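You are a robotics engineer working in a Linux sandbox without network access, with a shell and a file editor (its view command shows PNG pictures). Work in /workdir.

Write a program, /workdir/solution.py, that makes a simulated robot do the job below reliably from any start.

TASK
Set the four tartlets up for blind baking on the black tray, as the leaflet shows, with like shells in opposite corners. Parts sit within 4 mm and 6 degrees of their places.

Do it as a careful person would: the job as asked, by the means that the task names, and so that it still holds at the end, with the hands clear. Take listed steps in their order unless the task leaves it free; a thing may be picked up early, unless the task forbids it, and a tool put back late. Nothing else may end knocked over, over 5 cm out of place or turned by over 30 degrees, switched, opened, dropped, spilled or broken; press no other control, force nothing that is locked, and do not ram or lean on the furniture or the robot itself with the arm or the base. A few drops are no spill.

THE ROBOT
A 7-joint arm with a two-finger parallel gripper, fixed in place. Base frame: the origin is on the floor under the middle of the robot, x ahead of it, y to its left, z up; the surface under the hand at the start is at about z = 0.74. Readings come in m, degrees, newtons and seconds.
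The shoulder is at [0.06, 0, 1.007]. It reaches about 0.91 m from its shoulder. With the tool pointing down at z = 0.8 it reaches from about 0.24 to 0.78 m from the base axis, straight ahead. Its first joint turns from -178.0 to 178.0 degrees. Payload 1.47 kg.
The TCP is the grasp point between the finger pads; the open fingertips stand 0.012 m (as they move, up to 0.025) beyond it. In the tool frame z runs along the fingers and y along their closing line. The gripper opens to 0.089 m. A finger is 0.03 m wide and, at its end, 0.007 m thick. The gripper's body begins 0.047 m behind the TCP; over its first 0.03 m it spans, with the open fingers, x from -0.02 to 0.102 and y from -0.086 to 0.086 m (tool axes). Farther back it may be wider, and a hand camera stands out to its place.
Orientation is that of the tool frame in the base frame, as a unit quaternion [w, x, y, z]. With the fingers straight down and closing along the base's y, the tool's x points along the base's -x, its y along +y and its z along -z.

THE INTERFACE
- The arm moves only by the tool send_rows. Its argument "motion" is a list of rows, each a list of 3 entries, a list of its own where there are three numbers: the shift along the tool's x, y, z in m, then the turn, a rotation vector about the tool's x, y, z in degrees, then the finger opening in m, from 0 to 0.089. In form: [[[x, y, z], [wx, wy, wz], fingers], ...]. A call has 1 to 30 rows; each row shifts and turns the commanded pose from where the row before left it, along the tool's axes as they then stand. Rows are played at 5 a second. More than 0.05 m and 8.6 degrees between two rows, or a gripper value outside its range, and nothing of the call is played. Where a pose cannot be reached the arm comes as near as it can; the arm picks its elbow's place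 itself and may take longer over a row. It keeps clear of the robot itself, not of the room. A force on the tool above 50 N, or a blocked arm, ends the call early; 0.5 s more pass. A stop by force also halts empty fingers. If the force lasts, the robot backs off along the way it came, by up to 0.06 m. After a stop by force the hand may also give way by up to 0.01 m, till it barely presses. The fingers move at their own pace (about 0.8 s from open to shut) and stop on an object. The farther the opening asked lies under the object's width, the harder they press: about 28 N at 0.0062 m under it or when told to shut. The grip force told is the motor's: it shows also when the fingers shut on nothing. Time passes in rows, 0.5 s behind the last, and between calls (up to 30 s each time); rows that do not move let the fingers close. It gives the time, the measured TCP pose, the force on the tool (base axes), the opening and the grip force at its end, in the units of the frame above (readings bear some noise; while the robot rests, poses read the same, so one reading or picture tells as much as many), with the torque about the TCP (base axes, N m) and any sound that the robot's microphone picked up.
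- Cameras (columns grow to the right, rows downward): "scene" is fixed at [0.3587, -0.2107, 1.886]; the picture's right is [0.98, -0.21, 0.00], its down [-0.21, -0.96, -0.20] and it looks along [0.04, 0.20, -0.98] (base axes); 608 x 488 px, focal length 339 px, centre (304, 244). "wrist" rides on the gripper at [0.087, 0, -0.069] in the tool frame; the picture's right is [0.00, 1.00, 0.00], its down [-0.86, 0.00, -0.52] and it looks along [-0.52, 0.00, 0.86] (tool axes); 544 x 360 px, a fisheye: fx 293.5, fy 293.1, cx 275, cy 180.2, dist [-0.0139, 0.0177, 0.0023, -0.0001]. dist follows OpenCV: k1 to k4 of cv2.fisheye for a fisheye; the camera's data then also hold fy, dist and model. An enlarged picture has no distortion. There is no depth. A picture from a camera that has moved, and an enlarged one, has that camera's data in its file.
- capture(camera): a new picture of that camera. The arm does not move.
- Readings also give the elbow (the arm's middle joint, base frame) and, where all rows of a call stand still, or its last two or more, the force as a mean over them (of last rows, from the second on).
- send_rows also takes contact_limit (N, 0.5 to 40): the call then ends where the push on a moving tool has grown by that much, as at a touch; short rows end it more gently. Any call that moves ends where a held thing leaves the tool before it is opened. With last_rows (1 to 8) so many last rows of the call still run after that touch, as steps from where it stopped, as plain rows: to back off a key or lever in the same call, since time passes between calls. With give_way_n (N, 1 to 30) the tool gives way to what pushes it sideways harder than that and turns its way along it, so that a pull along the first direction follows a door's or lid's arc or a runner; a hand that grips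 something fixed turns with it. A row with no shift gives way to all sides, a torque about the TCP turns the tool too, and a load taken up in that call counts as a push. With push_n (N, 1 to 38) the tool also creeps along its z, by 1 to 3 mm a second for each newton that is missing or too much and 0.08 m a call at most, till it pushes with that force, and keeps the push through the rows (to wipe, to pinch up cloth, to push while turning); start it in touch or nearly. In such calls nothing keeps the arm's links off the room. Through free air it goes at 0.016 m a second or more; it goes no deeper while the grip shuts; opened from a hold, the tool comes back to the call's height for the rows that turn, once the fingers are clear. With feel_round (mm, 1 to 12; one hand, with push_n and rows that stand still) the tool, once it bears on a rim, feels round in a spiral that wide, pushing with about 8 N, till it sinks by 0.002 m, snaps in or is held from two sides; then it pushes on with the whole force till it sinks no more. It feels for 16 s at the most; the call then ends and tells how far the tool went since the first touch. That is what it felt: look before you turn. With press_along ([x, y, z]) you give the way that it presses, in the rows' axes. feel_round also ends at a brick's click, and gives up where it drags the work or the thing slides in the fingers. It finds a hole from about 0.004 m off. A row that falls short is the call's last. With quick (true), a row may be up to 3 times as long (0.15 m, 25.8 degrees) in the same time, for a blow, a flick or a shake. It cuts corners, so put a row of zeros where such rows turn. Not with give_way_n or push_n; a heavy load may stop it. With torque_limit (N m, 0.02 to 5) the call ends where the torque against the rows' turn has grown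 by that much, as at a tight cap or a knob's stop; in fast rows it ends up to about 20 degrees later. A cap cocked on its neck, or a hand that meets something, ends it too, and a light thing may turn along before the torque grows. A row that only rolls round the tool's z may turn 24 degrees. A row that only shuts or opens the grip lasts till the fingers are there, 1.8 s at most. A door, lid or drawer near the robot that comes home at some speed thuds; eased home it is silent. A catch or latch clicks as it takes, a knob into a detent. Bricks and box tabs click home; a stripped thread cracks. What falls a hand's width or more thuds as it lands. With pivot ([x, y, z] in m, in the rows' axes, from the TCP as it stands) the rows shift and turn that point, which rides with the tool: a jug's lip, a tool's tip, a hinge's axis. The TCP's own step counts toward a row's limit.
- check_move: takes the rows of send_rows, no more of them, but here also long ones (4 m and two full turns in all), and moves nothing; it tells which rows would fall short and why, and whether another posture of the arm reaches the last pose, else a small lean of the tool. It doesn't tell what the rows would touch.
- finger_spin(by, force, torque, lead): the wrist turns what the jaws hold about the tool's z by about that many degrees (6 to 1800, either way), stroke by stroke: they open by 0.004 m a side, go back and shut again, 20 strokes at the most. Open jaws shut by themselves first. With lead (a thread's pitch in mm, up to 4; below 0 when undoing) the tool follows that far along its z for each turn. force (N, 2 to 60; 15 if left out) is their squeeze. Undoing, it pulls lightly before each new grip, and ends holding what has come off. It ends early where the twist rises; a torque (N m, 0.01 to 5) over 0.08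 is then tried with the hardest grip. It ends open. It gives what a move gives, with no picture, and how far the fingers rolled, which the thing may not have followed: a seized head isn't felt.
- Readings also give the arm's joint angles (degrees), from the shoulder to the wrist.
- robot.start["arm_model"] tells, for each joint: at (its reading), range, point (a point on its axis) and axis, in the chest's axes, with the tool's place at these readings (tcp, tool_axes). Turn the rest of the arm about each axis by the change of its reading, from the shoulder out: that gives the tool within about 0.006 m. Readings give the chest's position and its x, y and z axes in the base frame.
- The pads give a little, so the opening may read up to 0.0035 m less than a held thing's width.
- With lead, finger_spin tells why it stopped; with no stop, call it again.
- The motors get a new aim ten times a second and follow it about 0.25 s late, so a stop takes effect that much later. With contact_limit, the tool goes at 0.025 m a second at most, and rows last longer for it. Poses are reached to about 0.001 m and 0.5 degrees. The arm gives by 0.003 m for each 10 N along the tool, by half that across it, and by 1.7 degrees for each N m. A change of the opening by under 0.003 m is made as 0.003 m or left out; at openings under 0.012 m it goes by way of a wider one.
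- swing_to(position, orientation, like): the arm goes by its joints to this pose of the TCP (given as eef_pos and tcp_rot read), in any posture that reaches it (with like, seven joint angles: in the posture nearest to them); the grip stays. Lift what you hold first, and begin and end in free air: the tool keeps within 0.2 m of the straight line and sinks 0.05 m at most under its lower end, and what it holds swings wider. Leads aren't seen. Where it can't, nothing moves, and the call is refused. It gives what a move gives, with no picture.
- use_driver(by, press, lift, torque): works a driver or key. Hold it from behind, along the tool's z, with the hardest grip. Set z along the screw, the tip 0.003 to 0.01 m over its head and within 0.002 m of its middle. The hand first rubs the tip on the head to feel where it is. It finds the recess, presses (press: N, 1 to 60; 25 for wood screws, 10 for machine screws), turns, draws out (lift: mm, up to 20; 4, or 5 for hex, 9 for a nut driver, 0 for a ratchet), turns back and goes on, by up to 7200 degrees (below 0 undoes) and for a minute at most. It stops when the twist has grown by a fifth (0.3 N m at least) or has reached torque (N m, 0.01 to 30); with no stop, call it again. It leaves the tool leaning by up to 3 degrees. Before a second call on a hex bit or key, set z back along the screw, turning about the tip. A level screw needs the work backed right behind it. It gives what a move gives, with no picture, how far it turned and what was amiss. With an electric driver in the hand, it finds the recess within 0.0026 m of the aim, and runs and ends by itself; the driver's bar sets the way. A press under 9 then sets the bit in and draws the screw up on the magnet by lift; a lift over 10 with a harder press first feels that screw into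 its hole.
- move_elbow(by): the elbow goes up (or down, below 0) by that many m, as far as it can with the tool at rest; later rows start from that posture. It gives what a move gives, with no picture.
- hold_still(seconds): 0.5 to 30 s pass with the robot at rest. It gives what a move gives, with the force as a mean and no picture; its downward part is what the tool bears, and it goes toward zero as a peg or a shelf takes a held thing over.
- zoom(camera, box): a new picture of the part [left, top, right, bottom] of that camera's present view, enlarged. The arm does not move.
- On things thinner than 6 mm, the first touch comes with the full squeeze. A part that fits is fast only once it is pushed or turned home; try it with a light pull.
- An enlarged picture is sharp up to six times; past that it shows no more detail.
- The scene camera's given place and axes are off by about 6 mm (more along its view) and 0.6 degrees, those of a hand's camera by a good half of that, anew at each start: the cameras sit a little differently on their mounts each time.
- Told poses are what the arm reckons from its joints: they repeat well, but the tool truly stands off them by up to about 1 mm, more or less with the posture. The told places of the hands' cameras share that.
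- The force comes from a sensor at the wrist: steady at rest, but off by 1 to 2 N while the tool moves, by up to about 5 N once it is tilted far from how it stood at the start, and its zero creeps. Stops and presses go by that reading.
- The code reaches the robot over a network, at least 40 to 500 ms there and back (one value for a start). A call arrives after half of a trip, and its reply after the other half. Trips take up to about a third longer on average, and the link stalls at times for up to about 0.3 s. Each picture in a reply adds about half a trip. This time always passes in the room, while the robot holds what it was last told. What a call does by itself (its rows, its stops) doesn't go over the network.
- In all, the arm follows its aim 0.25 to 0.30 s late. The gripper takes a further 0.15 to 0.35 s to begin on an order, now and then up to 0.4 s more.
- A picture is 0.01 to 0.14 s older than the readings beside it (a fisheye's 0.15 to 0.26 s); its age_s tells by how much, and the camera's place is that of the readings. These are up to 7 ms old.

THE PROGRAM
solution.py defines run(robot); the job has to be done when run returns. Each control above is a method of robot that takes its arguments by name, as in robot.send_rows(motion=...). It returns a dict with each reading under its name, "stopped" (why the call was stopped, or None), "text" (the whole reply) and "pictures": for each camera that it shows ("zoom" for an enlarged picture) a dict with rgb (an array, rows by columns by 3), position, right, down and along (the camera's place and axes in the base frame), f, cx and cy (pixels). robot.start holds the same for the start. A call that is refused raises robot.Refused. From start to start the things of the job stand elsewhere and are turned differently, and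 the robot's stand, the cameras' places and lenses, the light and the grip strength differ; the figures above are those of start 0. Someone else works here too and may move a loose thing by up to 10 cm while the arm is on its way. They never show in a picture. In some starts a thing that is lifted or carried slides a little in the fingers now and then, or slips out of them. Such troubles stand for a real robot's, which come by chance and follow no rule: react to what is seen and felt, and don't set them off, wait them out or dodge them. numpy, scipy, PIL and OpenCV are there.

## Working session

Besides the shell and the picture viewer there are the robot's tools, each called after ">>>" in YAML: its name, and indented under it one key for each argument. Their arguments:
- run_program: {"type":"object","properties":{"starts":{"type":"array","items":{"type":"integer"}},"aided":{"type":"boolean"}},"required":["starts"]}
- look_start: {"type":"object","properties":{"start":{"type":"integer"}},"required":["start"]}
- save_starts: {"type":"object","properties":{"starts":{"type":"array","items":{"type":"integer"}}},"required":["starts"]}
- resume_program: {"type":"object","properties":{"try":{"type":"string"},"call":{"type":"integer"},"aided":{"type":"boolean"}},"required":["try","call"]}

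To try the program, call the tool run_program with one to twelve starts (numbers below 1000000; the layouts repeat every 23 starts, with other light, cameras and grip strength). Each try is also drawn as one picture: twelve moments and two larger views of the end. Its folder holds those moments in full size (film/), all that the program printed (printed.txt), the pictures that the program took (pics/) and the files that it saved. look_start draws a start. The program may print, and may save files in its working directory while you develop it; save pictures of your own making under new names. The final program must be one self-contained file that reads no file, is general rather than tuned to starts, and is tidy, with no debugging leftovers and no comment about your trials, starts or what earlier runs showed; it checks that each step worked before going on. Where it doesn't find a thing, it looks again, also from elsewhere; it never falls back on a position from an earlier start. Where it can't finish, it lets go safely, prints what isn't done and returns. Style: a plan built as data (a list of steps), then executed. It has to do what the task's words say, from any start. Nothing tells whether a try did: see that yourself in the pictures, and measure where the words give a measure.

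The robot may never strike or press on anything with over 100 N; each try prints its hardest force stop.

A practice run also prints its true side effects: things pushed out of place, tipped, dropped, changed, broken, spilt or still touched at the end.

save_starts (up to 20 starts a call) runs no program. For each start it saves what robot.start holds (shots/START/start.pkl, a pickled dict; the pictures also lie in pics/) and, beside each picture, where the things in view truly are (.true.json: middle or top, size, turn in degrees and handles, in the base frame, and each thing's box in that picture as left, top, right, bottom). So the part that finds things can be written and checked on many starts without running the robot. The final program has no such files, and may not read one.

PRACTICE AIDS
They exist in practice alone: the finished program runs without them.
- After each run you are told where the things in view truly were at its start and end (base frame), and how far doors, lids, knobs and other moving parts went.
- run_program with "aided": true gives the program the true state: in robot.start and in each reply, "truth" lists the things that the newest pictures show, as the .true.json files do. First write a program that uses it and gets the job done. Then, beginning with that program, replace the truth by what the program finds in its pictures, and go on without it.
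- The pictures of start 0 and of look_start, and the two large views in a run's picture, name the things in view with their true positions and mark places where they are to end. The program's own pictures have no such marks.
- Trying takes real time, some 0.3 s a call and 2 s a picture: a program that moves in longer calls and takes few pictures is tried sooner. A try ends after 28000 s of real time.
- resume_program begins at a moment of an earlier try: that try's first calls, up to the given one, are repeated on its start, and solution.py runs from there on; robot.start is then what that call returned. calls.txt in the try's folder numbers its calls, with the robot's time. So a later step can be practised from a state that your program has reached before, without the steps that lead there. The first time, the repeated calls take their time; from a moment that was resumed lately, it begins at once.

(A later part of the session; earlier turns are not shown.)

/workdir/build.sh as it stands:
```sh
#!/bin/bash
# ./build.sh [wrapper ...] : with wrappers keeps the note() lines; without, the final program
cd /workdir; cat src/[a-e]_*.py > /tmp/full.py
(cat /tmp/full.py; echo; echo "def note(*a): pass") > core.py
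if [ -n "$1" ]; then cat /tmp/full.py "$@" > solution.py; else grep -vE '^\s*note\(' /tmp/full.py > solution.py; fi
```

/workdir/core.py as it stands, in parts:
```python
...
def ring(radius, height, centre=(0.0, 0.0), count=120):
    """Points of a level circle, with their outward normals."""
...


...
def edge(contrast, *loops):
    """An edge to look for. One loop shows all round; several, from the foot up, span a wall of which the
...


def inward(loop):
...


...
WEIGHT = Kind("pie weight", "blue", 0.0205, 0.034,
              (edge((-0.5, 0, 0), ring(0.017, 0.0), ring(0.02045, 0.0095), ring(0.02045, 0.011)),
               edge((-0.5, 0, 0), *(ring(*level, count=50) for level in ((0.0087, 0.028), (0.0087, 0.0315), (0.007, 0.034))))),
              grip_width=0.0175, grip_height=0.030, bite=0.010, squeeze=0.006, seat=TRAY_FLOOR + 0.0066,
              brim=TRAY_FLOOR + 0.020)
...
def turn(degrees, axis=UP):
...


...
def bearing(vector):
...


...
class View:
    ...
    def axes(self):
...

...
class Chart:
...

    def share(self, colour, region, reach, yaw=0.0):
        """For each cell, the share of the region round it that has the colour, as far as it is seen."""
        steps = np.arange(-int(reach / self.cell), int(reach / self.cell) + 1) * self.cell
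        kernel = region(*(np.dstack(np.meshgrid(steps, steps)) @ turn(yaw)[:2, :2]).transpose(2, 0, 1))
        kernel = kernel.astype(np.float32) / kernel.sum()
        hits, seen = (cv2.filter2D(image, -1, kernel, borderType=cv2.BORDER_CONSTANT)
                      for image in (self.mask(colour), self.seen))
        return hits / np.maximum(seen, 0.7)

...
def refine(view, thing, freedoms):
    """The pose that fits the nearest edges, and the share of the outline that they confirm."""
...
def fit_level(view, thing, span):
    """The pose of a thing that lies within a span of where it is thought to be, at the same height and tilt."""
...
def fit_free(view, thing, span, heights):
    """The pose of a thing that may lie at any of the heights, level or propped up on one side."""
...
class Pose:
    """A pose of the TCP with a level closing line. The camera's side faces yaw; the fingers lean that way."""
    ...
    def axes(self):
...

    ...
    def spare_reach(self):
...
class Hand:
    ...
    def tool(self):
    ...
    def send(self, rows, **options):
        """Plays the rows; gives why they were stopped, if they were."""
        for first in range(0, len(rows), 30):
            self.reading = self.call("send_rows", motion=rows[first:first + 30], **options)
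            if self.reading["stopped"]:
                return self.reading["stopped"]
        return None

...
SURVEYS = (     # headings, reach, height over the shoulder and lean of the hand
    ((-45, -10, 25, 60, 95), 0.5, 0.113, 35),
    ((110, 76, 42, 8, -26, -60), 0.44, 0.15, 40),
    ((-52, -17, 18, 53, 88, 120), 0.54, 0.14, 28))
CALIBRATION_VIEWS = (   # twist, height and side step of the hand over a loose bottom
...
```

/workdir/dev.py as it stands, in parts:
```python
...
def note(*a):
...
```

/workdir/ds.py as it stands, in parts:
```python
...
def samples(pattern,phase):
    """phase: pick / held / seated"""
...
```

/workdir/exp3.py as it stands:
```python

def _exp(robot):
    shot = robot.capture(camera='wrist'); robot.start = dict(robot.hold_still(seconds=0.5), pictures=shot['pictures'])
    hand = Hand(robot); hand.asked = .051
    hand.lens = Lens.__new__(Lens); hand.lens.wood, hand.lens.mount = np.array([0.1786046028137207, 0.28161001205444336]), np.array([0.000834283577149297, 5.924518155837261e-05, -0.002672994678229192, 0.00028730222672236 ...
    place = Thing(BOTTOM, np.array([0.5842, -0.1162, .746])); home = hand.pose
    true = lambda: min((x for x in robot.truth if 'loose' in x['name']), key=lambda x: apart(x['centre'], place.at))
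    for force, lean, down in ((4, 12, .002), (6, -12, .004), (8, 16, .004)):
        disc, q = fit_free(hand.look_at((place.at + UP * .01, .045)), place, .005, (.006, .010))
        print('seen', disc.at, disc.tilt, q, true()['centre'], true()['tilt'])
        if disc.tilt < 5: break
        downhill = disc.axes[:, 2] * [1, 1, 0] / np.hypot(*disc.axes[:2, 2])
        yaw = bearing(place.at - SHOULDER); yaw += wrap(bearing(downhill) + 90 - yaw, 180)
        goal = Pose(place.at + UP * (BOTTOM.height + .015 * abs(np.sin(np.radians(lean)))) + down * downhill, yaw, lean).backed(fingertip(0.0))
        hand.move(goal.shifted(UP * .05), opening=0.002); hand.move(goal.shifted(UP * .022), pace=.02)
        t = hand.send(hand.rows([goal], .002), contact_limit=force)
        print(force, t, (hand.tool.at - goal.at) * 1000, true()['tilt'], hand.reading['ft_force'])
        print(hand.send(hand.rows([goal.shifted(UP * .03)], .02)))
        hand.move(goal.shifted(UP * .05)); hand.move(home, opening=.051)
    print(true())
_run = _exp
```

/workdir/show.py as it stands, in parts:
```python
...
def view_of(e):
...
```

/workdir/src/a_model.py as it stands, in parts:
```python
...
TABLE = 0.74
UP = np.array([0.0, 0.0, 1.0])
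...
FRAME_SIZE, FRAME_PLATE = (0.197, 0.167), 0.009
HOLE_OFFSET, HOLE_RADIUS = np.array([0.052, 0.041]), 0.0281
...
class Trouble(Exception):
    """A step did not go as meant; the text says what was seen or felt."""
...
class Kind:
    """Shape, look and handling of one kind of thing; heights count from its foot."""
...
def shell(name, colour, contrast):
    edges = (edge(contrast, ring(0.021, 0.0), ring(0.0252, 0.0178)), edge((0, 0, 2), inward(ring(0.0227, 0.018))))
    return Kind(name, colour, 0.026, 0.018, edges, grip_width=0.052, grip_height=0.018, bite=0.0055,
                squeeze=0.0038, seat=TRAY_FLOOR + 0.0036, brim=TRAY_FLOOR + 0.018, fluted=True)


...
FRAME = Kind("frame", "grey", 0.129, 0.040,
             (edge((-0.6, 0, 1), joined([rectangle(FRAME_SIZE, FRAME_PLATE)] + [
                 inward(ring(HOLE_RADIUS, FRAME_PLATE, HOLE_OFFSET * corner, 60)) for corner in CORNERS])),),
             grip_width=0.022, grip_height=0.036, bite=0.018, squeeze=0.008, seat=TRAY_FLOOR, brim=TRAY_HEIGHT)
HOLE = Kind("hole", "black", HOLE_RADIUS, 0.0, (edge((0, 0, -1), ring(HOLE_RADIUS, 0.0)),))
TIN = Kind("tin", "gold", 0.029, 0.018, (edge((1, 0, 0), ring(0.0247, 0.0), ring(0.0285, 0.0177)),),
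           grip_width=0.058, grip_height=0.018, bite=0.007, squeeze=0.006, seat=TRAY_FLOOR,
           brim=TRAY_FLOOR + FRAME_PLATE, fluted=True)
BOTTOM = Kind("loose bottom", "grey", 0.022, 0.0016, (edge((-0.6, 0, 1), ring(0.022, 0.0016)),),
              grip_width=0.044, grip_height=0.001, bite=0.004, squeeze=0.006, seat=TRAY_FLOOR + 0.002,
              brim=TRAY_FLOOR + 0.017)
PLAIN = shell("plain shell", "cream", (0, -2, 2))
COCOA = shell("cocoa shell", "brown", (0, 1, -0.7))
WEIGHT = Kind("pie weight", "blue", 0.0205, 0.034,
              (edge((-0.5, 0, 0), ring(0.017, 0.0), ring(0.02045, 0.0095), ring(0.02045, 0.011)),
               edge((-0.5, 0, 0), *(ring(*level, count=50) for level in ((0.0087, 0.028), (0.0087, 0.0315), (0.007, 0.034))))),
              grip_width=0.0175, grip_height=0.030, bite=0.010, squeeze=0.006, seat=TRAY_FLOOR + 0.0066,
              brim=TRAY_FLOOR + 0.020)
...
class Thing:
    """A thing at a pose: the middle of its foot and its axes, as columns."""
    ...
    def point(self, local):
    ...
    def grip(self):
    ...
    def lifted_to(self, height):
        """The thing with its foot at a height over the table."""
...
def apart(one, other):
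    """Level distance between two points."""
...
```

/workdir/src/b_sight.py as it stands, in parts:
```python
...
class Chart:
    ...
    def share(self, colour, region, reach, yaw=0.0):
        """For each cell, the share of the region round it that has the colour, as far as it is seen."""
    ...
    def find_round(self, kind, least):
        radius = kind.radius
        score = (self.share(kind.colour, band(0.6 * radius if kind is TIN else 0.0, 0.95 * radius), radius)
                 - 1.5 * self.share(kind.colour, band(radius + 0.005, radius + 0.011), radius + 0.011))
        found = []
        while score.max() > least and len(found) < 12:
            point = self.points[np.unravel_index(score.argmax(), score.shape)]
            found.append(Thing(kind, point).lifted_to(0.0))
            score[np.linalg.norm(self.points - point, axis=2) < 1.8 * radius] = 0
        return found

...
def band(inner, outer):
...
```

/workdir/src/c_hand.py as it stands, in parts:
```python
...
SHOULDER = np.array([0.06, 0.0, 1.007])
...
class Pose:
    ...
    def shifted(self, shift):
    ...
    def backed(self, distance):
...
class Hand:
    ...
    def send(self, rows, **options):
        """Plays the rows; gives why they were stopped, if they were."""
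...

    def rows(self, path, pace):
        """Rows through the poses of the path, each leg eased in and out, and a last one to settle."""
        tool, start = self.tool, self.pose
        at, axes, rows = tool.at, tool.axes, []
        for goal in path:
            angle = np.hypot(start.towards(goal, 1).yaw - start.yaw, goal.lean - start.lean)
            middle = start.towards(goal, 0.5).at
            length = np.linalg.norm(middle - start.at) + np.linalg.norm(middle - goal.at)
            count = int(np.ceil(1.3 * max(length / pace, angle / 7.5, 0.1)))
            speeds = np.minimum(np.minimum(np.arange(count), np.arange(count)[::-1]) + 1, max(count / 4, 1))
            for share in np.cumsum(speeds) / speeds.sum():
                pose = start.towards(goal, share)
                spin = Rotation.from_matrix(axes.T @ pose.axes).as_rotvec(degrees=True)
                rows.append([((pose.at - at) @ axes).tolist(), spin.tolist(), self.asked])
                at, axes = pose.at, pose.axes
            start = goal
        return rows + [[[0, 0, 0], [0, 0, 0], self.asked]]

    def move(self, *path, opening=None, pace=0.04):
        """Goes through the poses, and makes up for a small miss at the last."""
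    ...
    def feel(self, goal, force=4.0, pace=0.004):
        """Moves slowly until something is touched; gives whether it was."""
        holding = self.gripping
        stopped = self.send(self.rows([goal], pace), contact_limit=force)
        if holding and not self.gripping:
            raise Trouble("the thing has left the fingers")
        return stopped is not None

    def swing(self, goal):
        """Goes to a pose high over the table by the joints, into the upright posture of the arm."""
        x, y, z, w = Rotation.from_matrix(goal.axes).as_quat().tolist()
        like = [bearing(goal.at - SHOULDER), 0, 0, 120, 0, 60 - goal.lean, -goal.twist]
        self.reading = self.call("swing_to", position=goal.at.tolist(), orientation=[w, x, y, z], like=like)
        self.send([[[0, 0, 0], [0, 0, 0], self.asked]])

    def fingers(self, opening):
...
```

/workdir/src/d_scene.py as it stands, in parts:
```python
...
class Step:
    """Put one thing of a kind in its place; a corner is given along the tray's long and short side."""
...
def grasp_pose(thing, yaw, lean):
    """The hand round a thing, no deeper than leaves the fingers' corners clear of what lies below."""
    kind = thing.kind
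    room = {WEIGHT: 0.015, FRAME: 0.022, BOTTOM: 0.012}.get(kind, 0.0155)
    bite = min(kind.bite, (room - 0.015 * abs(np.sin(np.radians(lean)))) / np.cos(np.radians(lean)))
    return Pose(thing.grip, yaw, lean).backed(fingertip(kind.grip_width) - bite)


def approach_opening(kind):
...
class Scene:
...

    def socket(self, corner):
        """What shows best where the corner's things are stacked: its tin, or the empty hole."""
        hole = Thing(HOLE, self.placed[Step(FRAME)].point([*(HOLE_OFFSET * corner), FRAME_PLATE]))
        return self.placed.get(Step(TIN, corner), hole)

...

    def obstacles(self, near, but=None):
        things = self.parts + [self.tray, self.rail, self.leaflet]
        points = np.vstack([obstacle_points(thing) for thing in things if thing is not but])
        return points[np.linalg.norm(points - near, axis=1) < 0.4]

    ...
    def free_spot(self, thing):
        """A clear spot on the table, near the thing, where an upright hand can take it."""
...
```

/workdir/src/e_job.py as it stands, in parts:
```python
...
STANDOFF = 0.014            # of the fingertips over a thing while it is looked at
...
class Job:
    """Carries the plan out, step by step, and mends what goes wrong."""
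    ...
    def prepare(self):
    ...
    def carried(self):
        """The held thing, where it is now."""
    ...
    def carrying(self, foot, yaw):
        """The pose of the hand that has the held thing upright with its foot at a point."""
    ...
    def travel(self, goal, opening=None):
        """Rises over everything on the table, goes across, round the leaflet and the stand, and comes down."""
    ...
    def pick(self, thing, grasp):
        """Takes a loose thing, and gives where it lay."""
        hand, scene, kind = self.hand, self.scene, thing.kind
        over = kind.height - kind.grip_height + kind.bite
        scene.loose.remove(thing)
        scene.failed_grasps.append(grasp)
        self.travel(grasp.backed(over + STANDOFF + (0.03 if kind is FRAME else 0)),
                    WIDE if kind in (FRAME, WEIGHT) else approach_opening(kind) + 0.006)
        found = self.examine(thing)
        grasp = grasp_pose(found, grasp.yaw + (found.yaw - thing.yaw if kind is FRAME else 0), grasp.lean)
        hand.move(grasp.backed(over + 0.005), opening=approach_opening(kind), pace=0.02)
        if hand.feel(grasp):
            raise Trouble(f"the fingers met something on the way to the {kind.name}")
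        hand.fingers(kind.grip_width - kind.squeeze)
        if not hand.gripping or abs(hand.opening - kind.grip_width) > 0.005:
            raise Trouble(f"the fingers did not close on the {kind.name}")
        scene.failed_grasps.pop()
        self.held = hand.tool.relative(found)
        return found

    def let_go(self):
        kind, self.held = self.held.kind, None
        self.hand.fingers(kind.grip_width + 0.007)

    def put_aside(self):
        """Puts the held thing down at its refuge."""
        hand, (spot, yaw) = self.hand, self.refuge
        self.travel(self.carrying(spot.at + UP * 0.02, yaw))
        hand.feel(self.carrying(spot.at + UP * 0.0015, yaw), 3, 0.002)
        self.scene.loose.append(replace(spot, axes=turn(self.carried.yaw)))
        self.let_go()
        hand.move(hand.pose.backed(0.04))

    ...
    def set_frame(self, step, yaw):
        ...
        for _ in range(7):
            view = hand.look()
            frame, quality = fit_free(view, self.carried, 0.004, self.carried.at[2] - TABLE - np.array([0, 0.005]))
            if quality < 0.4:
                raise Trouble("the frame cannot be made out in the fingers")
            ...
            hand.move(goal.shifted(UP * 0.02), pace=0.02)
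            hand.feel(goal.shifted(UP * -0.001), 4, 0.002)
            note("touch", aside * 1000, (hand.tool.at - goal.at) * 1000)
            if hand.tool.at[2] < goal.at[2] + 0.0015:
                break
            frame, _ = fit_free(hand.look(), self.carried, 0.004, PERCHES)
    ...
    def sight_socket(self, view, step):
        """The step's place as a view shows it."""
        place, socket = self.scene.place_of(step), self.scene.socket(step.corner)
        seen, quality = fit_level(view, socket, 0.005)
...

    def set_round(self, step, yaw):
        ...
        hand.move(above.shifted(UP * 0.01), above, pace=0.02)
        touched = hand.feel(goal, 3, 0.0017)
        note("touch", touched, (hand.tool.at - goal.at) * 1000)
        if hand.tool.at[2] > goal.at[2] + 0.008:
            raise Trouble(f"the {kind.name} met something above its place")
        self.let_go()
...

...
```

```bash
cd /workdir && cat > t12.py <<'EOF'
import ds, show, core as C, numpy as np, collections
from dataclasses import replace
from core import edge, ring, inward
for name,e,k,t,x in ds.samples('009* 010* 012_start5[35]','seated'):
    if k=='BOTTOM' and x['tilt']>1:
        v=show.view_of(e); f,q=C.fit_free(v,t,.005,(.006,.01)); print(name,x['tilt'],'downhill in tool',np.round(f.axes[:,2]@v.tool.axes,2))
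S={ph:[(s,show.view_of(s[1])) for s in ds.samples('009_start0 010_start5[12467] 010_start47',ph) if s[2]=='TIN'][::2] for ph in('pick','seated')}
sil=edge((1,0,0),ring(.0247,0),ring(.0285,.0177))
for label,edges in dict(now=(sil,), lip=(edge((0.5,0,1),ring(.0287,.0178)),edge((0,0,1.5),inward(ring(.0273,.018)))), lipsil=(sil,edge((0,0,1.5),inward(ring(.0273,.018)))), rim=(edge((1,0,.5),ring(.0285,.0178)),), rim2=(edge((1,0,.3),ring(.0285,.0178)),edge((0,0,1.5),inward(ring(.0274,.018))))).items():
    K=replace(C.TIN,edges=edges)
    for ph in S:
        r=[]
        for (name,e,k,t,x),v in S[ph]:
            t=replace(t,kind=K); l,ql=C.fit_level(v,t,.006); f,qf=C.refine(v,C.refine(v,l,C.ROUND_MOVES)[0],C.ROUND_MOVES)
            d=(l.at-x['centre'])*1000@C.turn(C.bearing(v.tool.axes[:,1])+90)
            r.append((ql,qf-ql,f.tilt,(f.at[2]-t.at[2])*1000,d[0],d[1]))
        r=np.array(r); print(label,ph,len(r),'mean',np.round(r.mean(0),2),'sd',np.round(r.std(0),2),'minq %.2f maxtilt %.1f'%(r[:,0].min(),r[:,2].max()))
EOF
python t12.py
```

```text
010_start51:37 13 downhill in tool [-0.05  0.23 -0.97]
010_start53:37 13 downhill in tool [ 0.02 -0.2  -0.98]
now pick 15 mean [ 0.8   0.12  4.05 -5.83 -0.28  0.14] sd [0.06 0.07 1.16 0.58 0.6  0.89] minq 0.65 maxtilt 7.0
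now seated 14 mean [ 0.79  0.09  5.27 -3.34  0.48  0.11] sd [0.05 0.04 1.09 0.73 0.66 1.03] minq 0.72 maxtilt 6.8
lip pick 15 mean [ 0.72  0.22  0.25 -2.16 -0.    0.11] sd [0.07 0.07 0.13 0.36 0.7  0.88] minq 0.62 maxtilt 0.6
lip seated 14 mean [ 0.75  0.21  0.55 -2.7   0.09 -0.25] sd [0.06 0.06 0.2  0.43 0.7  0.97] minq 0.65 maxtilt 0.8
lipsil pick 15 mean [ 0.7   0.13  1.12 -2.56 -0.28  0.15] sd [0.04 0.04 0.45 0.42 0.61 0.88] minq 0.64 maxtilt 2.4
lipsil seated 14 mean [ 0.73  0.11  2.66 -2.35  0.35  0.01] sd [0.05 0.05 0.39 0.81 0.72 0.99] minq 0.64 maxtilt 3.3
rim pick 15 mean [ 0.68  0.15  1.84 -3.53  0.8   0.12] sd [0.09 0.08 0.9  0.68 0.82 0.86] minq 0.55 maxtilt 3.3
rim seated 14 mean [ 0.9   0.01  4.33 -3.11  0.27 -0.03] sd [0.02 0.03 0.84 0.68 0.63 0.97] minq 0.87 maxtilt 5.7
rim2 pick 15 mean [ 0.59  0.14  1.27 -3.34  0.82  0.19] sd [0.05 0.06 0.59 0.67 0.98 0.94] minq 0.53 maxtilt 2.5
rim2 seated 14 mean [ 0.72  0.1   2.33 -2.9   0.36 -0.  ] sd [0.05 0.04 0.34 0.45 0.66 0.96] minq 0.62 maxtilt 2.9
```

```bash
cd /workdir && cat > t13.py <<'EOF'
import ds, show, core as C, numpy as np, collections, sys
from dataclasses import replace
from core import edge, ring, inward
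ALL={ph:list(ds.samples('009_start0 010_start5[12467] 010_start47 012_start55',ph)) for ph in('pick','held','seated')}
def ev(k,cands,step=1):
    S={ph:[(s,show.view_of(s[1])) for s in [s for s in ALL[ph] if s[2]==k and s[4]['tilt']<2][::step]] for ph in ALL}
    for label,edges in cands.items():
        K=replace(getattr(C,k),edges=edges); out=''
        for ph in S:
            r=[]
            for (name,e,_,t,x),v in S[ph]:
                t=replace(t,kind=K); l,ql=C.fit_level(v,t,.006); f,qf=C.refine(v,C.refine(v,l,C.ROUND_MOVES)[0],C.ROUND_MOVES)
                d=(l.at-x['centre'])*1000@C.turn(C.bearing(v.tool.axes[:,1])+90)
                r.append((ql,qf-ql,f.tilt,(f.at[2]-t.at[2])*1000,d[0]))
            if r: r=np.array(r); out+=' | %s q%.2f/%.2f g%.2f tilt%.1f/%.1f dz%.1f±%.1f dx%.1f'%(ph[0],r[:,0].mean(),r[:,0].min(),r[:,1].mean(),r[:,2].mean(),r[:,2].max(),r[:,3].mean(),r[:,3].std(),r[:,4].mean())
        print(k,label,out,flush=True)
if __name__=='__main__':
    ev('TIN',{f'lip{o}':(edge((0.5,0,1),ring(o,.0178)),edge((0,0,1.5),inward(ring(o-.0013,.018)))) for o in(.0281,.0283)},2)
    for k,c in(('PLAIN',(0,-2,2)),('COCOA',(0,1,-.7))):
        ev(k,dict(now=getattr(C,k).edges, rim=(edge(c,ring(.0252,.0178)),edge((0,0,2),inward(ring(.0227,.018)))), inner=(edge((0,0,2),inward(ring(.0227,.018))),), inner3=(edge((0,0,3),inward(ring(.0230,.018))),),red=(edge((0,c[1]*1.5,0),ring(.021,0),ring(.0252,.0178)),edge((0,0,3),inward(ring(.0227,.018))))))
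    B=(-0.5,0,0)
    ev('WEIGHT',dict(now=C.WEIGHT.edges, band=(edge(B,ring(.02045,.0095),ring(.02045,.011)),C.WEIGHT.edges[1]), body=(edge(B,ring(.02045,.0095),ring(.02045,.011)),), body2=(edge(B,ring(.0202,.0105)),edge((-.3,0,.5),ring(.0075,.034,count=50)))))
EOF
time python t13.py
```

```text
TIN lip0.0281  | p q0.92/0.84 g0.01 tilt0.3/0.9 dz0.1±0.4 dx0.0 | h q0.87/0.80 g0.03 tilt0.9/1.8 dz-0.4±0.4 dx0.2 | s q0.89/0.57 g0.04 tilt0.9/2.8 dz0.8±1.0 dx0.2
TIN lip0.0283  | p q0.91/0.82 g0.02 tilt0.3/0.8 dz-0.7±0.4 dx0.0 | h q0.86/0.78 g0.03 tilt0.9/1.8 dz-1.1±0.5 dx0.2 | s q0.91/0.68 g0.02 tilt0.9/2.8 dz-0.3±0.9 dx0.1
PLAIN now  | p q0.92/0.87 g0.01 tilt1.0/1.3 dz0.6±0.5 dx-0.2 | h q0.69/0.60 g0.07 tilt2.0/3.7 dz-2.6±0.9 dx-0.4 | s q0.88/0.81 g0.02 tilt2.2/3.2 dz0.7±0.6 dx-0.2
PLAIN rim  | p q0.84/0.80 g0.03 tilt0.8/1.3 dz-0.0±0.5 dx-0.1 | h q0.68/0.62 g0.11 tilt3.4/4.2 dz-3.8±0.5 dx-0.2 | s q0.83/0.79 g0.00 tilt0.8/1.8 dz0.6±0.4 dx-0.1
PLAIN inner  | p q0.90/0.83 g0.01 tilt0.8/1.3 dz-0.6±0.4 dx-0.4 | h q0.70/0.67 g0.17 tilt3.9/4.5 dz-4.5±0.6 dx-0.3 | s q0.89/0.83 g0.02 tilt1.8/2.7 dz-0.2±0.7 dx-0.6
PLAIN inner3  | p q0.86/0.80 g0.06 tilt0.8/1.3 dz-2.0±0.5 dx-0.4 | h q0.66/0.61 g0.20 tilt3.9/5.3 dz-3.7±3.0 dx-0.3 | s q0.83/0.75 g0.07 tilt1.8/2.7 dz-2.0±0.7 dx-0.5
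PLAIN red  | p q0.89/0.82 g0.02 tilt1.0/1.6 dz1.0±0.4 dx-0.2 | h q0.79/0.74 g0.02 tilt0.8/1.4 dz-0.5±0.4 dx-0.3 | s q0.67/0.59 g0.02 tilt4.0/7.0 dz4.4±2.5 dx-0.6
COCOA now  | p q0.86/0.71 g0.01 tilt1.5/5.2 dz0.7±0.6 dx0.0 | h q0.67/0.51 g0.05 tilt0.9/3.4 dz-0.1±0.5 dx-0.2 | s q0.70/0.65 g0.10 tilt5.0/7.1 dz4.1±1.3 dx-0.4
COCOA rim  | p q0.71/0.58 g0.02 tilt1.0/5.2 dz0.0±0.6 dx-0.1 | h q0.55/0.41 g0.08 tilt2.3/3.8 dz-1.6±1.2 dx-0.2 | s q0.70/0.65 g0.03 tilt3.0/4.1 dz1.7±0.8 dx-0.5
COCOA inner  | p q0.60/0.47 g0.20 tilt4.6/35.6 dz1.6±2.5 dx-0.7 | h q0.59/0.50 g0.20 tilt4.2/6.7 dz-0.5±3.3 dx-1.0 | s q0.86/0.75 g0.03 tilt3.6/16.2 dz-0.7±1.2 dx-0.6
COCOA inner3  | p q0.63/0.54 g0.17 tilt3.8/24.5 dz1.5±3.3 dx-1.3 | h q0.65/0.57 g0.14 tilt3.9/6.7 dz-1.5±2.8 dx-1.0 | s q0.70/0.53 g0.11 tilt7.2/16.4 dz0.3±3.5 dx-0.7
COCOA red  | p q0.86/0.70 g0.03 tilt1.4/5.6 dz0.4±0.6 dx0.0 | h q0.68/0.46 g0.07 tilt0.9/3.5 dz-0.3±0.5 dx-0.2 | s q0.76/0.72 g0.07 tilt4.3/6.0 dz3.0±1.0 dx-0.3
WEIGHT now  | p q0.71/0.63 g0.04 tilt1.5/2.1 dz-1.9±0.7 dx-0.7 | h q0.47/0.38 g0.13 tilt7.4/13.5 dz5.7±6.7 dx-4.1 | s q0.80/0.74 g0.03 tilt2.2/4.5 dz-0.1±1.8 dx-0.7
WEIGHT band  | p q0.79/0.76 g-0.01 tilt1.8/2.2 dz-0.7±0.4 dx-0.6 | h q0.56/0.38 g0.10 tilt8.5/15.0 dz1.6±2.2 dx-1.5 | s q0.80/0.74 g0.03 tilt2.2/4.5 dz-0.1±1.8 dx-0.7
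WEIGHT body  | p q0.86/0.84 g-0.00 tilt1.6/3.6 dz-1.0±0.3 dx-0.6 | h q0.66/0.55 g0.15 tilt4.7/11.4 dz1.1±8.5 dx-2.3 | s q0.93/0.71 g0.02 tilt2.6/5.2 dz-0.1±1.8 dx-0.7
WEIGHT body2  | p q0.78/0.75 g0.01 tilt0.6/1.2 dz1.3±0.3 dx-0.2 | h q0.48/0.33 g0.17 tilt7.4/19.2 dz-0.6±3.8 dx-1.4 | s q0.66/0.46 g0.13 tilt1.2/3.1 dz2.4±2.1 dx-0.9
real	0m21.751s
user	0m21.176s
sys	0m0.431s
```

```bash
cd /workdir; python - <<'EOF'
p='src/a_model.py'; s=open(p).read()
s=s.replace("edge((0, 0, 2), inward(ring(0.0227, 0.018)))","edge((0, 0, 3), inward(ring(0.0227, 0.018)))")
s=s.replace('''TIN = Kind("tin", "gold", 0.029, 0.018, (edge((1, 0, 0), ring(0.0247, 0.0), ring(0.0285, 0.0177)),),''','''TIN = Kind("tin", "gold", 0.029, 0.018,
           (edge((0.5, 0, 1), ring(0.0282, 0.0178)), edge((0, 0, 1.5), inward(ring(0.0269, 0.018)))),''')
s=s.replace('"cream", (0, -2, 2))','"cream", (0, -2.5, 1.2))').replace('"brown", (0, 1, -0.7))','"brown", (0, 1.5, -0.1))')
a=s.index('              (edge((-0.5, 0, 0), ring(0.017'); b=s.index('              grip_width=0.0175')
s=s[:a]+'''              (edge((-0.5, 0, 0), ring(0.0204, 0.0095), ring(0.0204, 0.011)),
               edge((-0.5, 0, 0), *(ring(r, h, count=50) for r, h in ((0.0087, 0.028), (0.0087, 0.0315), (0.007, 0.034))))),
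'''+s[b:]
open(p,'w').write(s)

p='src/c_hand.py'; s=open(p).read()
s=s.replace("and a last one to settle.","and a few to settle.").replace("return rows + [[[0, 0, 0], [0, 0, 0], self.asked]]","return rows + self.still(3)")
s=s.replace('''    def rows(self, path, pace):''','''    def still(self, count):
        return [[[0, 0, 0], [0, 0, 0], self.asked]] * count

    def rows(self, path, pace):''')
s=s.replace('''like=like)
        self.send([[[0, 0, 0], [0, 0, 0], self.asked]])''','''like=like)
        self.send(self.still(2))''').replace("        self.send([[[0, 0, 0], [0, 0, 0], self.asked]])","        self.send(self.still(1))")
s=s.replace('''        holding = self.gripping
        stopped = self.send(self.rows([goal], pace), contact_limit=force)
        if holding and not self.gripping:
            raise Trouble("the thing has left the fingers")
        return stopped is not None
''','''        return self.send(self.rows([goal], pace), contact_limit=force) is not None
''')
open(p,'w').write(s)

p='src/d_scene.py'; s=open(p).read()
s=s.replace("    room = {WEIGHT: 0.015, FRAME: 0.022, BOTTOM: 0.012}.get(kind, 0.0155)\n","    room = 0.022 if kind is FRAME else min(0.015, thing.grip[2] - TABLE + 0.001)\n")
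a=s.index("    def socket(self"); b=s.index("    def obstacles(")
s=s[:a]+'''    def vessel(self, step):
        """What takes the step's thing: the tray, a hole in the frame, a tin or a shell."""
        if step.corner is None:
            return self.tray
        stack = [Thing(HOLE, self.placed[Step(FRAME)].point([*(HOLE_OFFSET * step.corner), FRAME_PLATE]))]
        stack += [thing for done, thing in self.placed.items() if done.corner == step.corner]
        return next(thing for thing in reversed(stack) if thing.kind is not BOTTOM)

    def place_of(self, step):
        return Thing(step.kind, self.vessel(step).at, self.tray.axes).lifted_to(step.kind.seat)

'''+s[b:]
open(p,'w').write(s)

p='src/b_sight.py'; s=open(p).read()
s=s.replace('''        found = []
        while score.max()''','''        score *= self.share("wood", band(0.0, 0.14), 0.14) > 0.3     # on the table, not beside it
        found = []
        while score.max()''')
open(p,'w').write(s)

p='src/e_job.py'; s=open(p).read()
s=s.replace('''        hand.move(grasp.backed(over + 0.005), opening=approach_opening(kind), pace=0.02)
        if hand.feel(grasp):
''','''        hand.move(grasp.backed(over + STANDOFF), opening=approach_opening(kind), pace=0.02)
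        if hand.feel(grasp) and hand.tool.at[2] > grasp.at[2] + 0.002:
''')
s=s.replace('''    def let_go(self):
        kind, self.held = self.held.kind, None
''','''    def lower(self, goal, force):
        """Lowers the held thing until it touches; gives how far over the goal that was."""
        self.hand.feel(goal, force, 0.0017)
        if not self.hand.gripping:
            raise Trouble(f"the {self.held.kind.name} has left the fingers")
        note("touch", (self.hand.tool.at - goal.at) * 1000)
        return self.hand.tool.at[2] - goal.at[2]

    def let_go(self):
        kind, self.held = self.held.kind, None
''')
s=s.replace("        hand.feel(self.carrying(spot.at + UP * 0.0015, yaw), 3, 0.002)\n","        self.lower(self.carrying(spot.at + UP * 0.0015, yaw), 3)\n")
s=s.replace('''            hand.feel(goal.shifted(UP * -0.001), 4, 0.002)
            note("touch", aside * 1000, (hand.tool.at - goal.at) * 1000)
            if hand.tool.at[2] < goal.at[2] + 0.0015:
''','''            if self.lower(goal.shifted(UP * -0.001), 4) < 0.0025:
''')
s=s.replace('''        touched = hand.feel(goal, 3, 0.0017)
        note("touch", touched, (hand.tool.at - goal.at) * 1000)
        if hand.tool.at[2] > goal.at[2] + 0.008:
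''','''        if self.lower(goal, 3) > 0.008:
''')
s=s.replace("self.scene.socket(step.corner)","self.scene.vessel(step)")
open(p,'w').write(s)
open('exp4.py','w').write('''
def _exp(robot):
    job = Job(robot); job.prepare(); hand, sc = job.hand, job.scene
    disc = min((t for t in sc.loose if t.kind is BOTTOM), key=lambda t: apart(t.at, SHOULDER))
    spot = sc.free_spot(Thing(BOTTOM, np.array([.45, .0, TABLE]))); res = {}
    V = dict(A=(.006, [.051], 0), B=(.006, [.085], 0), C=(.002, [.051], 0), D=(.006, [.0425, .051], 0), E=(.006, [.046], 0), F=(.02, [.07], 0))
    for n in range(48):
        name = list(V)[n % len(V)]; squeeze, opens, _ = V[name]
        object.__setattr__(BOTTOM, 'squeeze', squeeze)
        grasp = grasp_pose(disc, bearing(disc.at - SHOULDER), 0); yaw = bearing(spot.at - SHOULDER)
        found = job.pick(disc, grasp)
        if n > 1: res.setdefault(last, []).append(((found.at - at) @ axes)[:2] * 1000)
        if n < 3: print(hand.opening, hand.reading['gripper_force'], hand.reading['ft_force'], job.held.at)
        goal = job.carrying(spot.at + UP * .021, yaw)
        job.travel(goal) if n == 0 else hand.move(goal, pace=.01)
        at, axes, last = job.carried.at, hand.tool.axes, name; job.held = None
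        for o in opens: hand.fingers(o)
        disc = replace(spot); sc.loose.append(disc)
    for k, r in res.items(): print(k, np.round(np.array(r).T, 1).tolist())
_run = _exp
''')
EOF
./build.sh && cat > t14.py <<'EOF'
from t13 import *
for k in ('TIN','PLAIN','COCOA','WEIGHT'): ev(k,dict(now=getattr(C,k).edges),2)
EOF
python t14.py; ./build.sh dev.py exp4.py
```

```text
TIN now  | p q0.92/0.85 g0.00 tilt0.3/0.8 dz-0.3±0.4 dx0.0 | h q0.87/0.81 g0.03 tilt0.9/1.9 dz-0.8±0.5 dx0.2 | s q0.91/0.65 g0.02 tilt0.9/2.8 dz0.2±0.9 dx0.1
PLAIN now  | p q0.93/0.87 g0.00 tilt0.9/1.1 dz0.7±0.3 dx-0.2 | h q0.75/0.66 g0.04 tilt1.2/1.9 dz-1.7±0.6 dx-0.4 | s q0.83/0.76 g0.01 tilt2.1/3.7 dz0.7±0.7 dx-0.5
COCOA now  | p q0.86/0.70 g0.03 tilt1.2/1.4 dz0.5±0.7 dx0.2 | h q0.65/0.48 g0.09 tilt1.3/3.4 dz-0.2±0.6 dx-0.1 | s q0.75/0.70 g0.08 tilt4.3/5.0 dz3.0±0.7 dx-0.4
WEIGHT now  | p q0.78/0.76 g-0.01 tilt1.6/2.0 dz-0.5±0.4 dx-0.7 | h q0.59/0.52 g0.04 tilt7.2/8.0 dz1.6±1.6 dx-1.1 | s q0.82/0.76 g0.03 tilt1.5/2.0 dz1.1±1.0 dx-0.8
```

>>> run_program:
  starts: [23]
  aided: true

```text
start 23: the program ran to its end; ended at 89 s after 58 calls; force stops 0; side effects: none; picture: runs/015_start23/film.png
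truly, at the start (base frame, m): baking tray middle [0.599, 0.057, 0.749], turned -86.0 degrees; tin frame middle [0.664, 0.392, 0.76], turned -160.0 degrees; fluted tin middle [0.427, 0.19, 0.749], turned -101.0 degrees; fluted tin middle [0.452, 0.306, 0.749], turned -19.0 degrees; fluted tin middle [0.46, 0.526, 0.749], turned -111.0 degrees; fluted tin middle [0.427, 0.093, 0.749], turned -97.0 degrees; loose bottom middle [0.456, -0.043, 0.755], turned -89.0 degrees; loose bottom middle [0.457, -0.119, 0.755], turned -89.0 degrees; loose bottom middle [0.457, -0.195, 0.755], turned -89.0 degrees; loose bottom middle [0.458, -0.271, 0.755], turned -89.0 degrees; plain tartlet shell middle [0.594, -0.157, 0.749], turned -87.0 degrees; cocoa tartlet shell middle [0.559, -0.34, 0.749], turned -88.0 degrees; cocoa tartlet shell middle [0.555, -0.456, 0.749], turned -133.0 degrees; plain tartlet shell middle [0.45, -0.369, 0.749], turned 80.0 degrees; pie weight middle [0.746, -0.06, 0.757], turned -103.0 degrees; pie weight middle [0.535, -0.252, 0.757], turned -86.0 degrees
truly, at the end (base frame, m): baking tray middle [0.599, 0.057, 0.749], turned -86.0 degrees; tin frame middle [0.664, 0.392, 0.76], turned -160.0 degrees; fluted tin middle [0.427, 0.19, 0.749], turned -101.0 degrees; fluted tin middle [0.452, 0.306, 0.749], turned -19.0 degrees; fluted tin middle [0.46, 0.526, 0.749], turned -111.0 degrees; fluted tin middle [0.427, 0.093, 0.749], turned -97.0 degrees; loose bottom middle [0.456, -0.043, 0.755], turned -89.0 degrees; loose bottom middle [0.457, -0.119, 0.755], turned -89.0 degrees; loose bottom middle [0.457, -0.195, 0.755], turned -89.0 degrees; loose bottom middle [0.458, -0.271, 0.755], turned -89.0 degrees; plain tartlet shell middle [0.594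, -0.157, 0.749], turned -87.0 degrees; cocoa tartlet shell middle [0.559, -0.34, 0.749], turned -88.0 degrees; cocoa tartlet shell middle [0.555, -0.456, 0.749], turned -133.0 degrees; plain tartlet shell middle [0.45, -0.369, 0.749], turned 80.0 degrees; pie weight middle [0.746, -0.06, 0.757], turned -103.0 degrees; pie weight middle [0.535, -0.252, 0.757], turned -86.0 degrees
looking again: the loose bottom is not where it was seen
looking again: the loose bottom is not where it was seen
looking again: swing_to was refused: it found no way there; nothing moved
Traceback (most recent call last):
  File "solution.py", line 1319, in run
    try: _run(_ROBOT)
         ~~~~^^^^^^^^
  File "solution.py", line 1325, in _exp
    job = Job(robot); job.prepare(); hand, sc = job.hand, job.scene
                      ~~~~~~~~~~~^^
  File "solution.py", line 890, in prepare
    raise Trouble("the table could not be made out")
<run_path>.Trouble: the table could not be made out
```

```bash
cd /workdir && python - <<'EOF'
p='src/b_sight.py'; s=open(p).read()
s=s.replace("def share(self, colour, region, reach, yaw=0.0):","def share(self, colour, region, reach, yaw=0.0, least_seen=0.7):").replace("np.maximum(seen, 0.7)","np.maximum(seen, least_seen)")
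s=s.replace('band(0.0, 0.14), 0.14) > 0.3 ','band(0.0, 0.14), 0.14, least_seen=0.01) > 0.3 ')
open(p,'w').write(s)
p='src/e_job.py'; s=open(p).read()
s=s.replace("88, 120), 0.54, 0.14, 28))","88, 120), 0.5, 0.07, 28))")
open(p,'w').write(s)
EOF
./build.sh && python -c "
from core import *
for h,r,z,l in SURVEYS: print(Pose(SHOULDER+[r,0,z],0,l).spare_reach())
"; python t9.py 2>&1 | head -17 | sed -E 's/\[\(.*\)\] \[/[/; s/disc z.*on tray//' | tr '\n' ' '; ./build.sh dev.py exp4.py
```

```text
0.2469293474252408
0.2826798441262763
0.24363502462869963
/009_start0 [0, 0, 0, 0, 0, 0]  [] 5.3s 009_start26 [0, 0, 0, 0, 0, 0]  [] 5.5s 009_start52 [0, 0, 0, 0, 0, 0]  [] 5.4s 010_start47 [0, 0, 0, 0, 0, 0]  [] 5.3s 010_start48 [0, 0, 0, 0, 0, 0]  [] 5.1s 010_start50 [0, 0, 0, 0, 0, 0]  [] 5.0s 010_start51 [0, 0, 0, 0, 0, 0]  [] 5.2s 010_start52 [0, 0, 0, 0, 0, 0]  [] 5.2s 010_start53 [0, 0, 0, 0, 0, 0]  [] 5.3s 010_start54 [0, 0, 0, 0, 0, 0]  [] 5.5s 010_start55 [0, 0, 0, 0, 0, 0]  [] 5.6s 010_start56 [0, 0, 0, 0, 0, 0]  [] 5.3s 010_start57 [0, 0, 0, 0, 0, 0]  [] 5.4s 011_start47 [0, 0, 0, 0, 0, 0]  [] 5.2s 011_start51 [0, 0, 0, 0, 0, 0]  [] 5.5s 011_start53 [0, 0, 0, 0, 0, 0]  [] 5.8s 011_start55 [0, 0, 0, 0, 0, 0]  [] 5.4s 
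```

>>> run_program:
  starts: [23]
  aided: true

```text
start 23: the program ran to its end; ended at 69 s after 35 calls; force stops 0; side effects: tartlet bottom0 is still touched; picture: runs/016_start23/film.png
truly, at the start (base frame, m): baking tray middle [0.599, 0.057, 0.749], turned -86.0 degrees; tin frame middle [0.664, 0.392, 0.76], turned -160.0 degrees; fluted tin middle [0.427, 0.19, 0.749], turned -101.0 degrees; fluted tin middle [0.452, 0.306, 0.749], turned -19.0 degrees; fluted tin middle [0.46, 0.526, 0.749], turned -111.0 degrees; fluted tin middle [0.427, 0.093, 0.749], turned -97.0 degrees; loose bottom middle [0.456, -0.043, 0.755], turned -89.0 degrees; loose bottom middle [0.457, -0.119, 0.755], turned -89.0 degrees; loose bottom middle [0.457, -0.195, 0.755], turned -89.0 degrees; loose bottom middle [0.458, -0.271, 0.755], turned -89.0 degrees; plain tartlet shell middle [0.594, -0.157, 0.749], turned -87.0 degrees; cocoa tartlet shell middle [0.559, -0.34, 0.749], turned -88.0 degrees; cocoa tartlet shell middle [0.555, -0.456, 0.749], turned -133.0 degrees; plain tartlet shell middle [0.45, -0.369, 0.749], turned 80.0 degrees; pie weight middle [0.746, -0.06, 0.757], turned -103.0 degrees; pie weight middle [0.535, -0.252, 0.757], turned -86.0 degrees
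truly, at the end (base frame, m): baking tray middle [0.599, 0.057, 0.749], turned -86.0 degrees; tin frame middle [0.664, 0.392, 0.76], turned -160.0 degrees; fluted tin middle [0.427, 0.19, 0.749], turned -101.0 degrees; fluted tin middle [0.452, 0.306, 0.749], turned -19.0 degrees; fluted tin middle [0.46, 0.526, 0.749], turned -111.0 degrees; fluted tin middle [0.427, 0.093, 0.749], turned -97.0 degrees; loose bottom middle [0.457, -0.043, 0.755], turned -89.0 degrees; loose bottom middle [0.458, -0.115, 0.755], turned -90.0 degrees; loose bottom middle [0.459, -0.191, 0.755], turned -90.0 degrees; loose bottom middle [0.459, -0.267, 0.755], turned -90.0 degrees; plain tartlet shell middle [0.594, -0.157, 0.749], turned -87.0 degrees; cocoa tartlet shell middle [0.559, -0.34, 0.749], turned -88.0 degrees; cocoa tartlet shell middle [0.555, -0.456, 0.749], turned -133.0 degrees; plain tartlet shell middle [0.45, -0.369, 0.749], turned 80.0 degrees; pie weight middle [0.746, -0.06, 0.757], turned -103.0 degrees; pie weight middle [0.535, -0.252, 0.757], turned -86.0 degrees
Traceback (most recent call last):
  File "solution.py", line 1319, in run
    try: _run(_ROBOT)
         ~~~~^^^^^^^^
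  File "solution.py", line 1333, in _exp
    found = job.pick(disc, grasp)
  File "solution.py", line 1036, in pick
    raise Trouble(f"the fingers did not close on the {kind.name}")
<run_path>.Trouble: the fingers did not close on the loose bottom
```

```bash
cd /workdir && grep -E "swing_to|TROUBLE" runs/015_start23/trace.txt | tail -8 | sed -E 's/ F\[.*g0.[0-9]//' | cut -c1-150; sed -i 's/grasp = grasp_pose(disc, bearing(disc.at - SHOULDER), 0); yaw = bearing(spot.at - SHOULDER)/yaw = bearing(spot.at - SHOULDER); grasp = grasp_pose(disc, yaw, 0) if n else sc.choose_grasp(disc, spot)[0]/' exp4.py; ./build.sh dev.py exp4.py
```

```text
38 calibrate swing_to 0  t63.2 p[0.4645, -0.197, 0.9576] q[-27, -3, 1, 122, 0, 60, 0]  
   # TROUBLE the loose bottom is not where it was seen
42 survey swing_to 0  t69.5 p[0.393, -0.4248, 1.1452] q[-52, -8, 0, 107, 0, 53, 0]  
45 survey swing_to 0  t74.1 p[0.5759, -0.1586, 1.147] q[-17, -8, 0, 107, 0, 53, 0]  
48 survey swing_to 0  t78.5 p[0.574, 0.1658, 1.1467] q[17, -8, 0, 107, 0, 53, 0]  
51 survey swing_to 0  t83.1 p[0.3859, 0.43, 1.1463] q[50, -8, 1, 107, 0, 53, 0]  
54 survey swing_to 0  t86.8 p[0.077, 0.5401, 1.1469] q[85, -8, 2, 107, 0, 53, 0]  
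   # TROUBLE swing_to was refused: it found no way there; nothing moved
```

>>> run_program:
  starts: [23]
  aided: true

```text
start 23: the program ran to its end; ended at 85 s after 42 calls; force stops 0; side effects: tartlet bottom0 is still touched; picture: runs/017_start23/film.png
truly, at the start (base frame, m): baking tray middle [0.599, 0.057, 0.749], turned -86.0 degrees; tin frame middle [0.664, 0.392, 0.76], turned -160.0 degrees; fluted tin middle [0.427, 0.19, 0.749], turned -101.0 degrees; fluted tin middle [0.452, 0.306, 0.749], turned -19.0 degrees; fluted tin middle [0.46, 0.526, 0.749], turned -111.0 degrees; fluted tin middle [0.427, 0.093, 0.749], turned -97.0 degrees; loose bottom middle [0.456, -0.043, 0.755], turned -89.0 degrees; loose bottom middle [0.457, -0.119, 0.755], turned -89.0 degrees; loose bottom middle [0.457, -0.195, 0.755], turned -89.0 degrees; loose bottom middle [0.458, -0.271, 0.755], turned -89.0 degrees; plain tartlet shell middle [0.594, -0.157, 0.749], turned -87.0 degrees; cocoa tartlet shell middle [0.559, -0.34, 0.749], turned -88.0 degrees; cocoa tartlet shell middle [0.555, -0.456, 0.749], turned -133.0 degrees; plain tartlet shell middle [0.45, -0.369, 0.749], turned 80.0 degrees; pie weight middle [0.746, -0.06, 0.757], turned -103.0 degrees; pie weight middle [0.535, -0.252, 0.757], turned -86.0 degrees
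truly, at the end (base frame, m): baking tray middle [0.599, 0.057, 0.749], turned -86.0 degrees; tin frame middle [0.664, 0.392, 0.76], turned -160.0 degrees; fluted tin middle [0.427, 0.19, 0.749], turned -101.0 degrees; fluted tin middle [0.452, 0.306, 0.749], turned -19.0 degrees; fluted tin middle [0.46, 0.526, 0.749], turned -111.0 degrees; fluted tin middle [0.427, 0.093, 0.749], turned -97.0 degrees; loose bottom middle [0.691, -0.136, 0.741], turned -24.0 degrees; loose bottom middle [0.457, -0.119, 0.755], turned -89.0 degrees; loose bottom middle [0.457, -0.195, 0.755], turned -89.0 degrees; loose bottom middle [0.458, -0.271, 0.755], turned -89.0 degrees; plain tartlet shell middle [0.594, -0.157, 0.749], turned -87.0 degrees; cocoa tartlet shell middle [0.559, -0.34, 0.749], turned -88.0 degrees; cocoa tartlet shell middle [0.555, -0.456, 0.749], turned -133.0 degrees; plain tartlet shell middle [0.45, -0.369, 0.749], turned 80.0 degrees; pie weight middle [0.746, -0.06, 0.757], turned -103.0 degrees; pie weight middle [0.535, -0.252, 0.757], turned -86.0 degrees
0.0441 16.7 [0.0, 0.2, 0.2] [0.00069074 0.00034949 0.02049841]
Traceback (most recent call last):
  File "solution.py", line 1319, in run
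    try: _run(_ROBOT)
         ~~~~^^^^^^^^
  File "solution.py", line 1333, in _exp
    found = job.pick(disc, grasp)
  File "solution.py", line 1036, in pick
    raise Trouble(f"the fingers did not close on the {kind.name}")
<run_path>.Trouble: the fingers did not close on the loose bottom
```

```bash
cd /workdir && tail -14 runs/017_start23/trace.txt | sed -E 's/ q\[.*\] / /; s/send_rows//' | cut -c1-200
```

```text
32 move  4  t66.5 p[0.4561, -0.0427, 0.7932] F[0.3, 0.1, 0.2] T[-0.01, 0.04, 0.01] o0.056 g0.1  
33 feel  10  t69.1 p[0.456, -0.042, 0.7744] F[0.1, 0.3, 0.0] T[-0.05, 0.02, 0.01] o0.056 g0.1  
34 fingers  1 IN loose bot [ 1  0 19] tilt0 t71.0 p[0.4561, -0.042, 0.7745] F[0.0, 0.2, 0.2] T[-0.03, -0.01, 0.0] o0.0441 g16.7  
35 move  19 IN loose bot [ 1  1 20] tilt1 t75.6 p[0.6904, -0.1333, 0.7816] F[0.2, -0.1, 0.3] T[0.02, 0.04, 0.01] o0.0441 g16.1  
36 fingers  1  t76.9 p[0.6905, -0.1334, 0.7817] F[0.1, 0.2, 0.0] T[-0.03, 0.02, 0.01] o0.0508 g0.0  
37 move  7  t79.0 p[0.6907, -0.1342, 0.781] F[-0.1, 0.0, 0.2] T[0.0, -0.01, 0.0] o0.0619 g0.0  
38 zoom
   # view 12
   # fit 12 loose bottom 2 [ 0.6903 -0.1352  0.74  ] yaw 0.0 tilt 0.0 q 1.00
   # examined [ 0.6903 -0.1352  0.74  ] 0.0 1.0
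39 move  4  t80.7 p[0.6903, -0.1351, 0.7812] F[0.1, 0.2, 0.3] T[-0.02, 0.02, 0.0] o0.056 g0.0  
40 feel  10  t83.4 p[0.6905, -0.135, 0.7623] F[-0.1, -0.3, 0.4] T[0.03, -0.02, 0.02] o0.056 g0.1  
41 fingers  1  t84.9 p[0.6915, -0.136, 0.7662] F[-0.6, -0.9, 4.5] T[-0.01, 0.0, 0.0] o0.0381 g0.6  
42 capture
```

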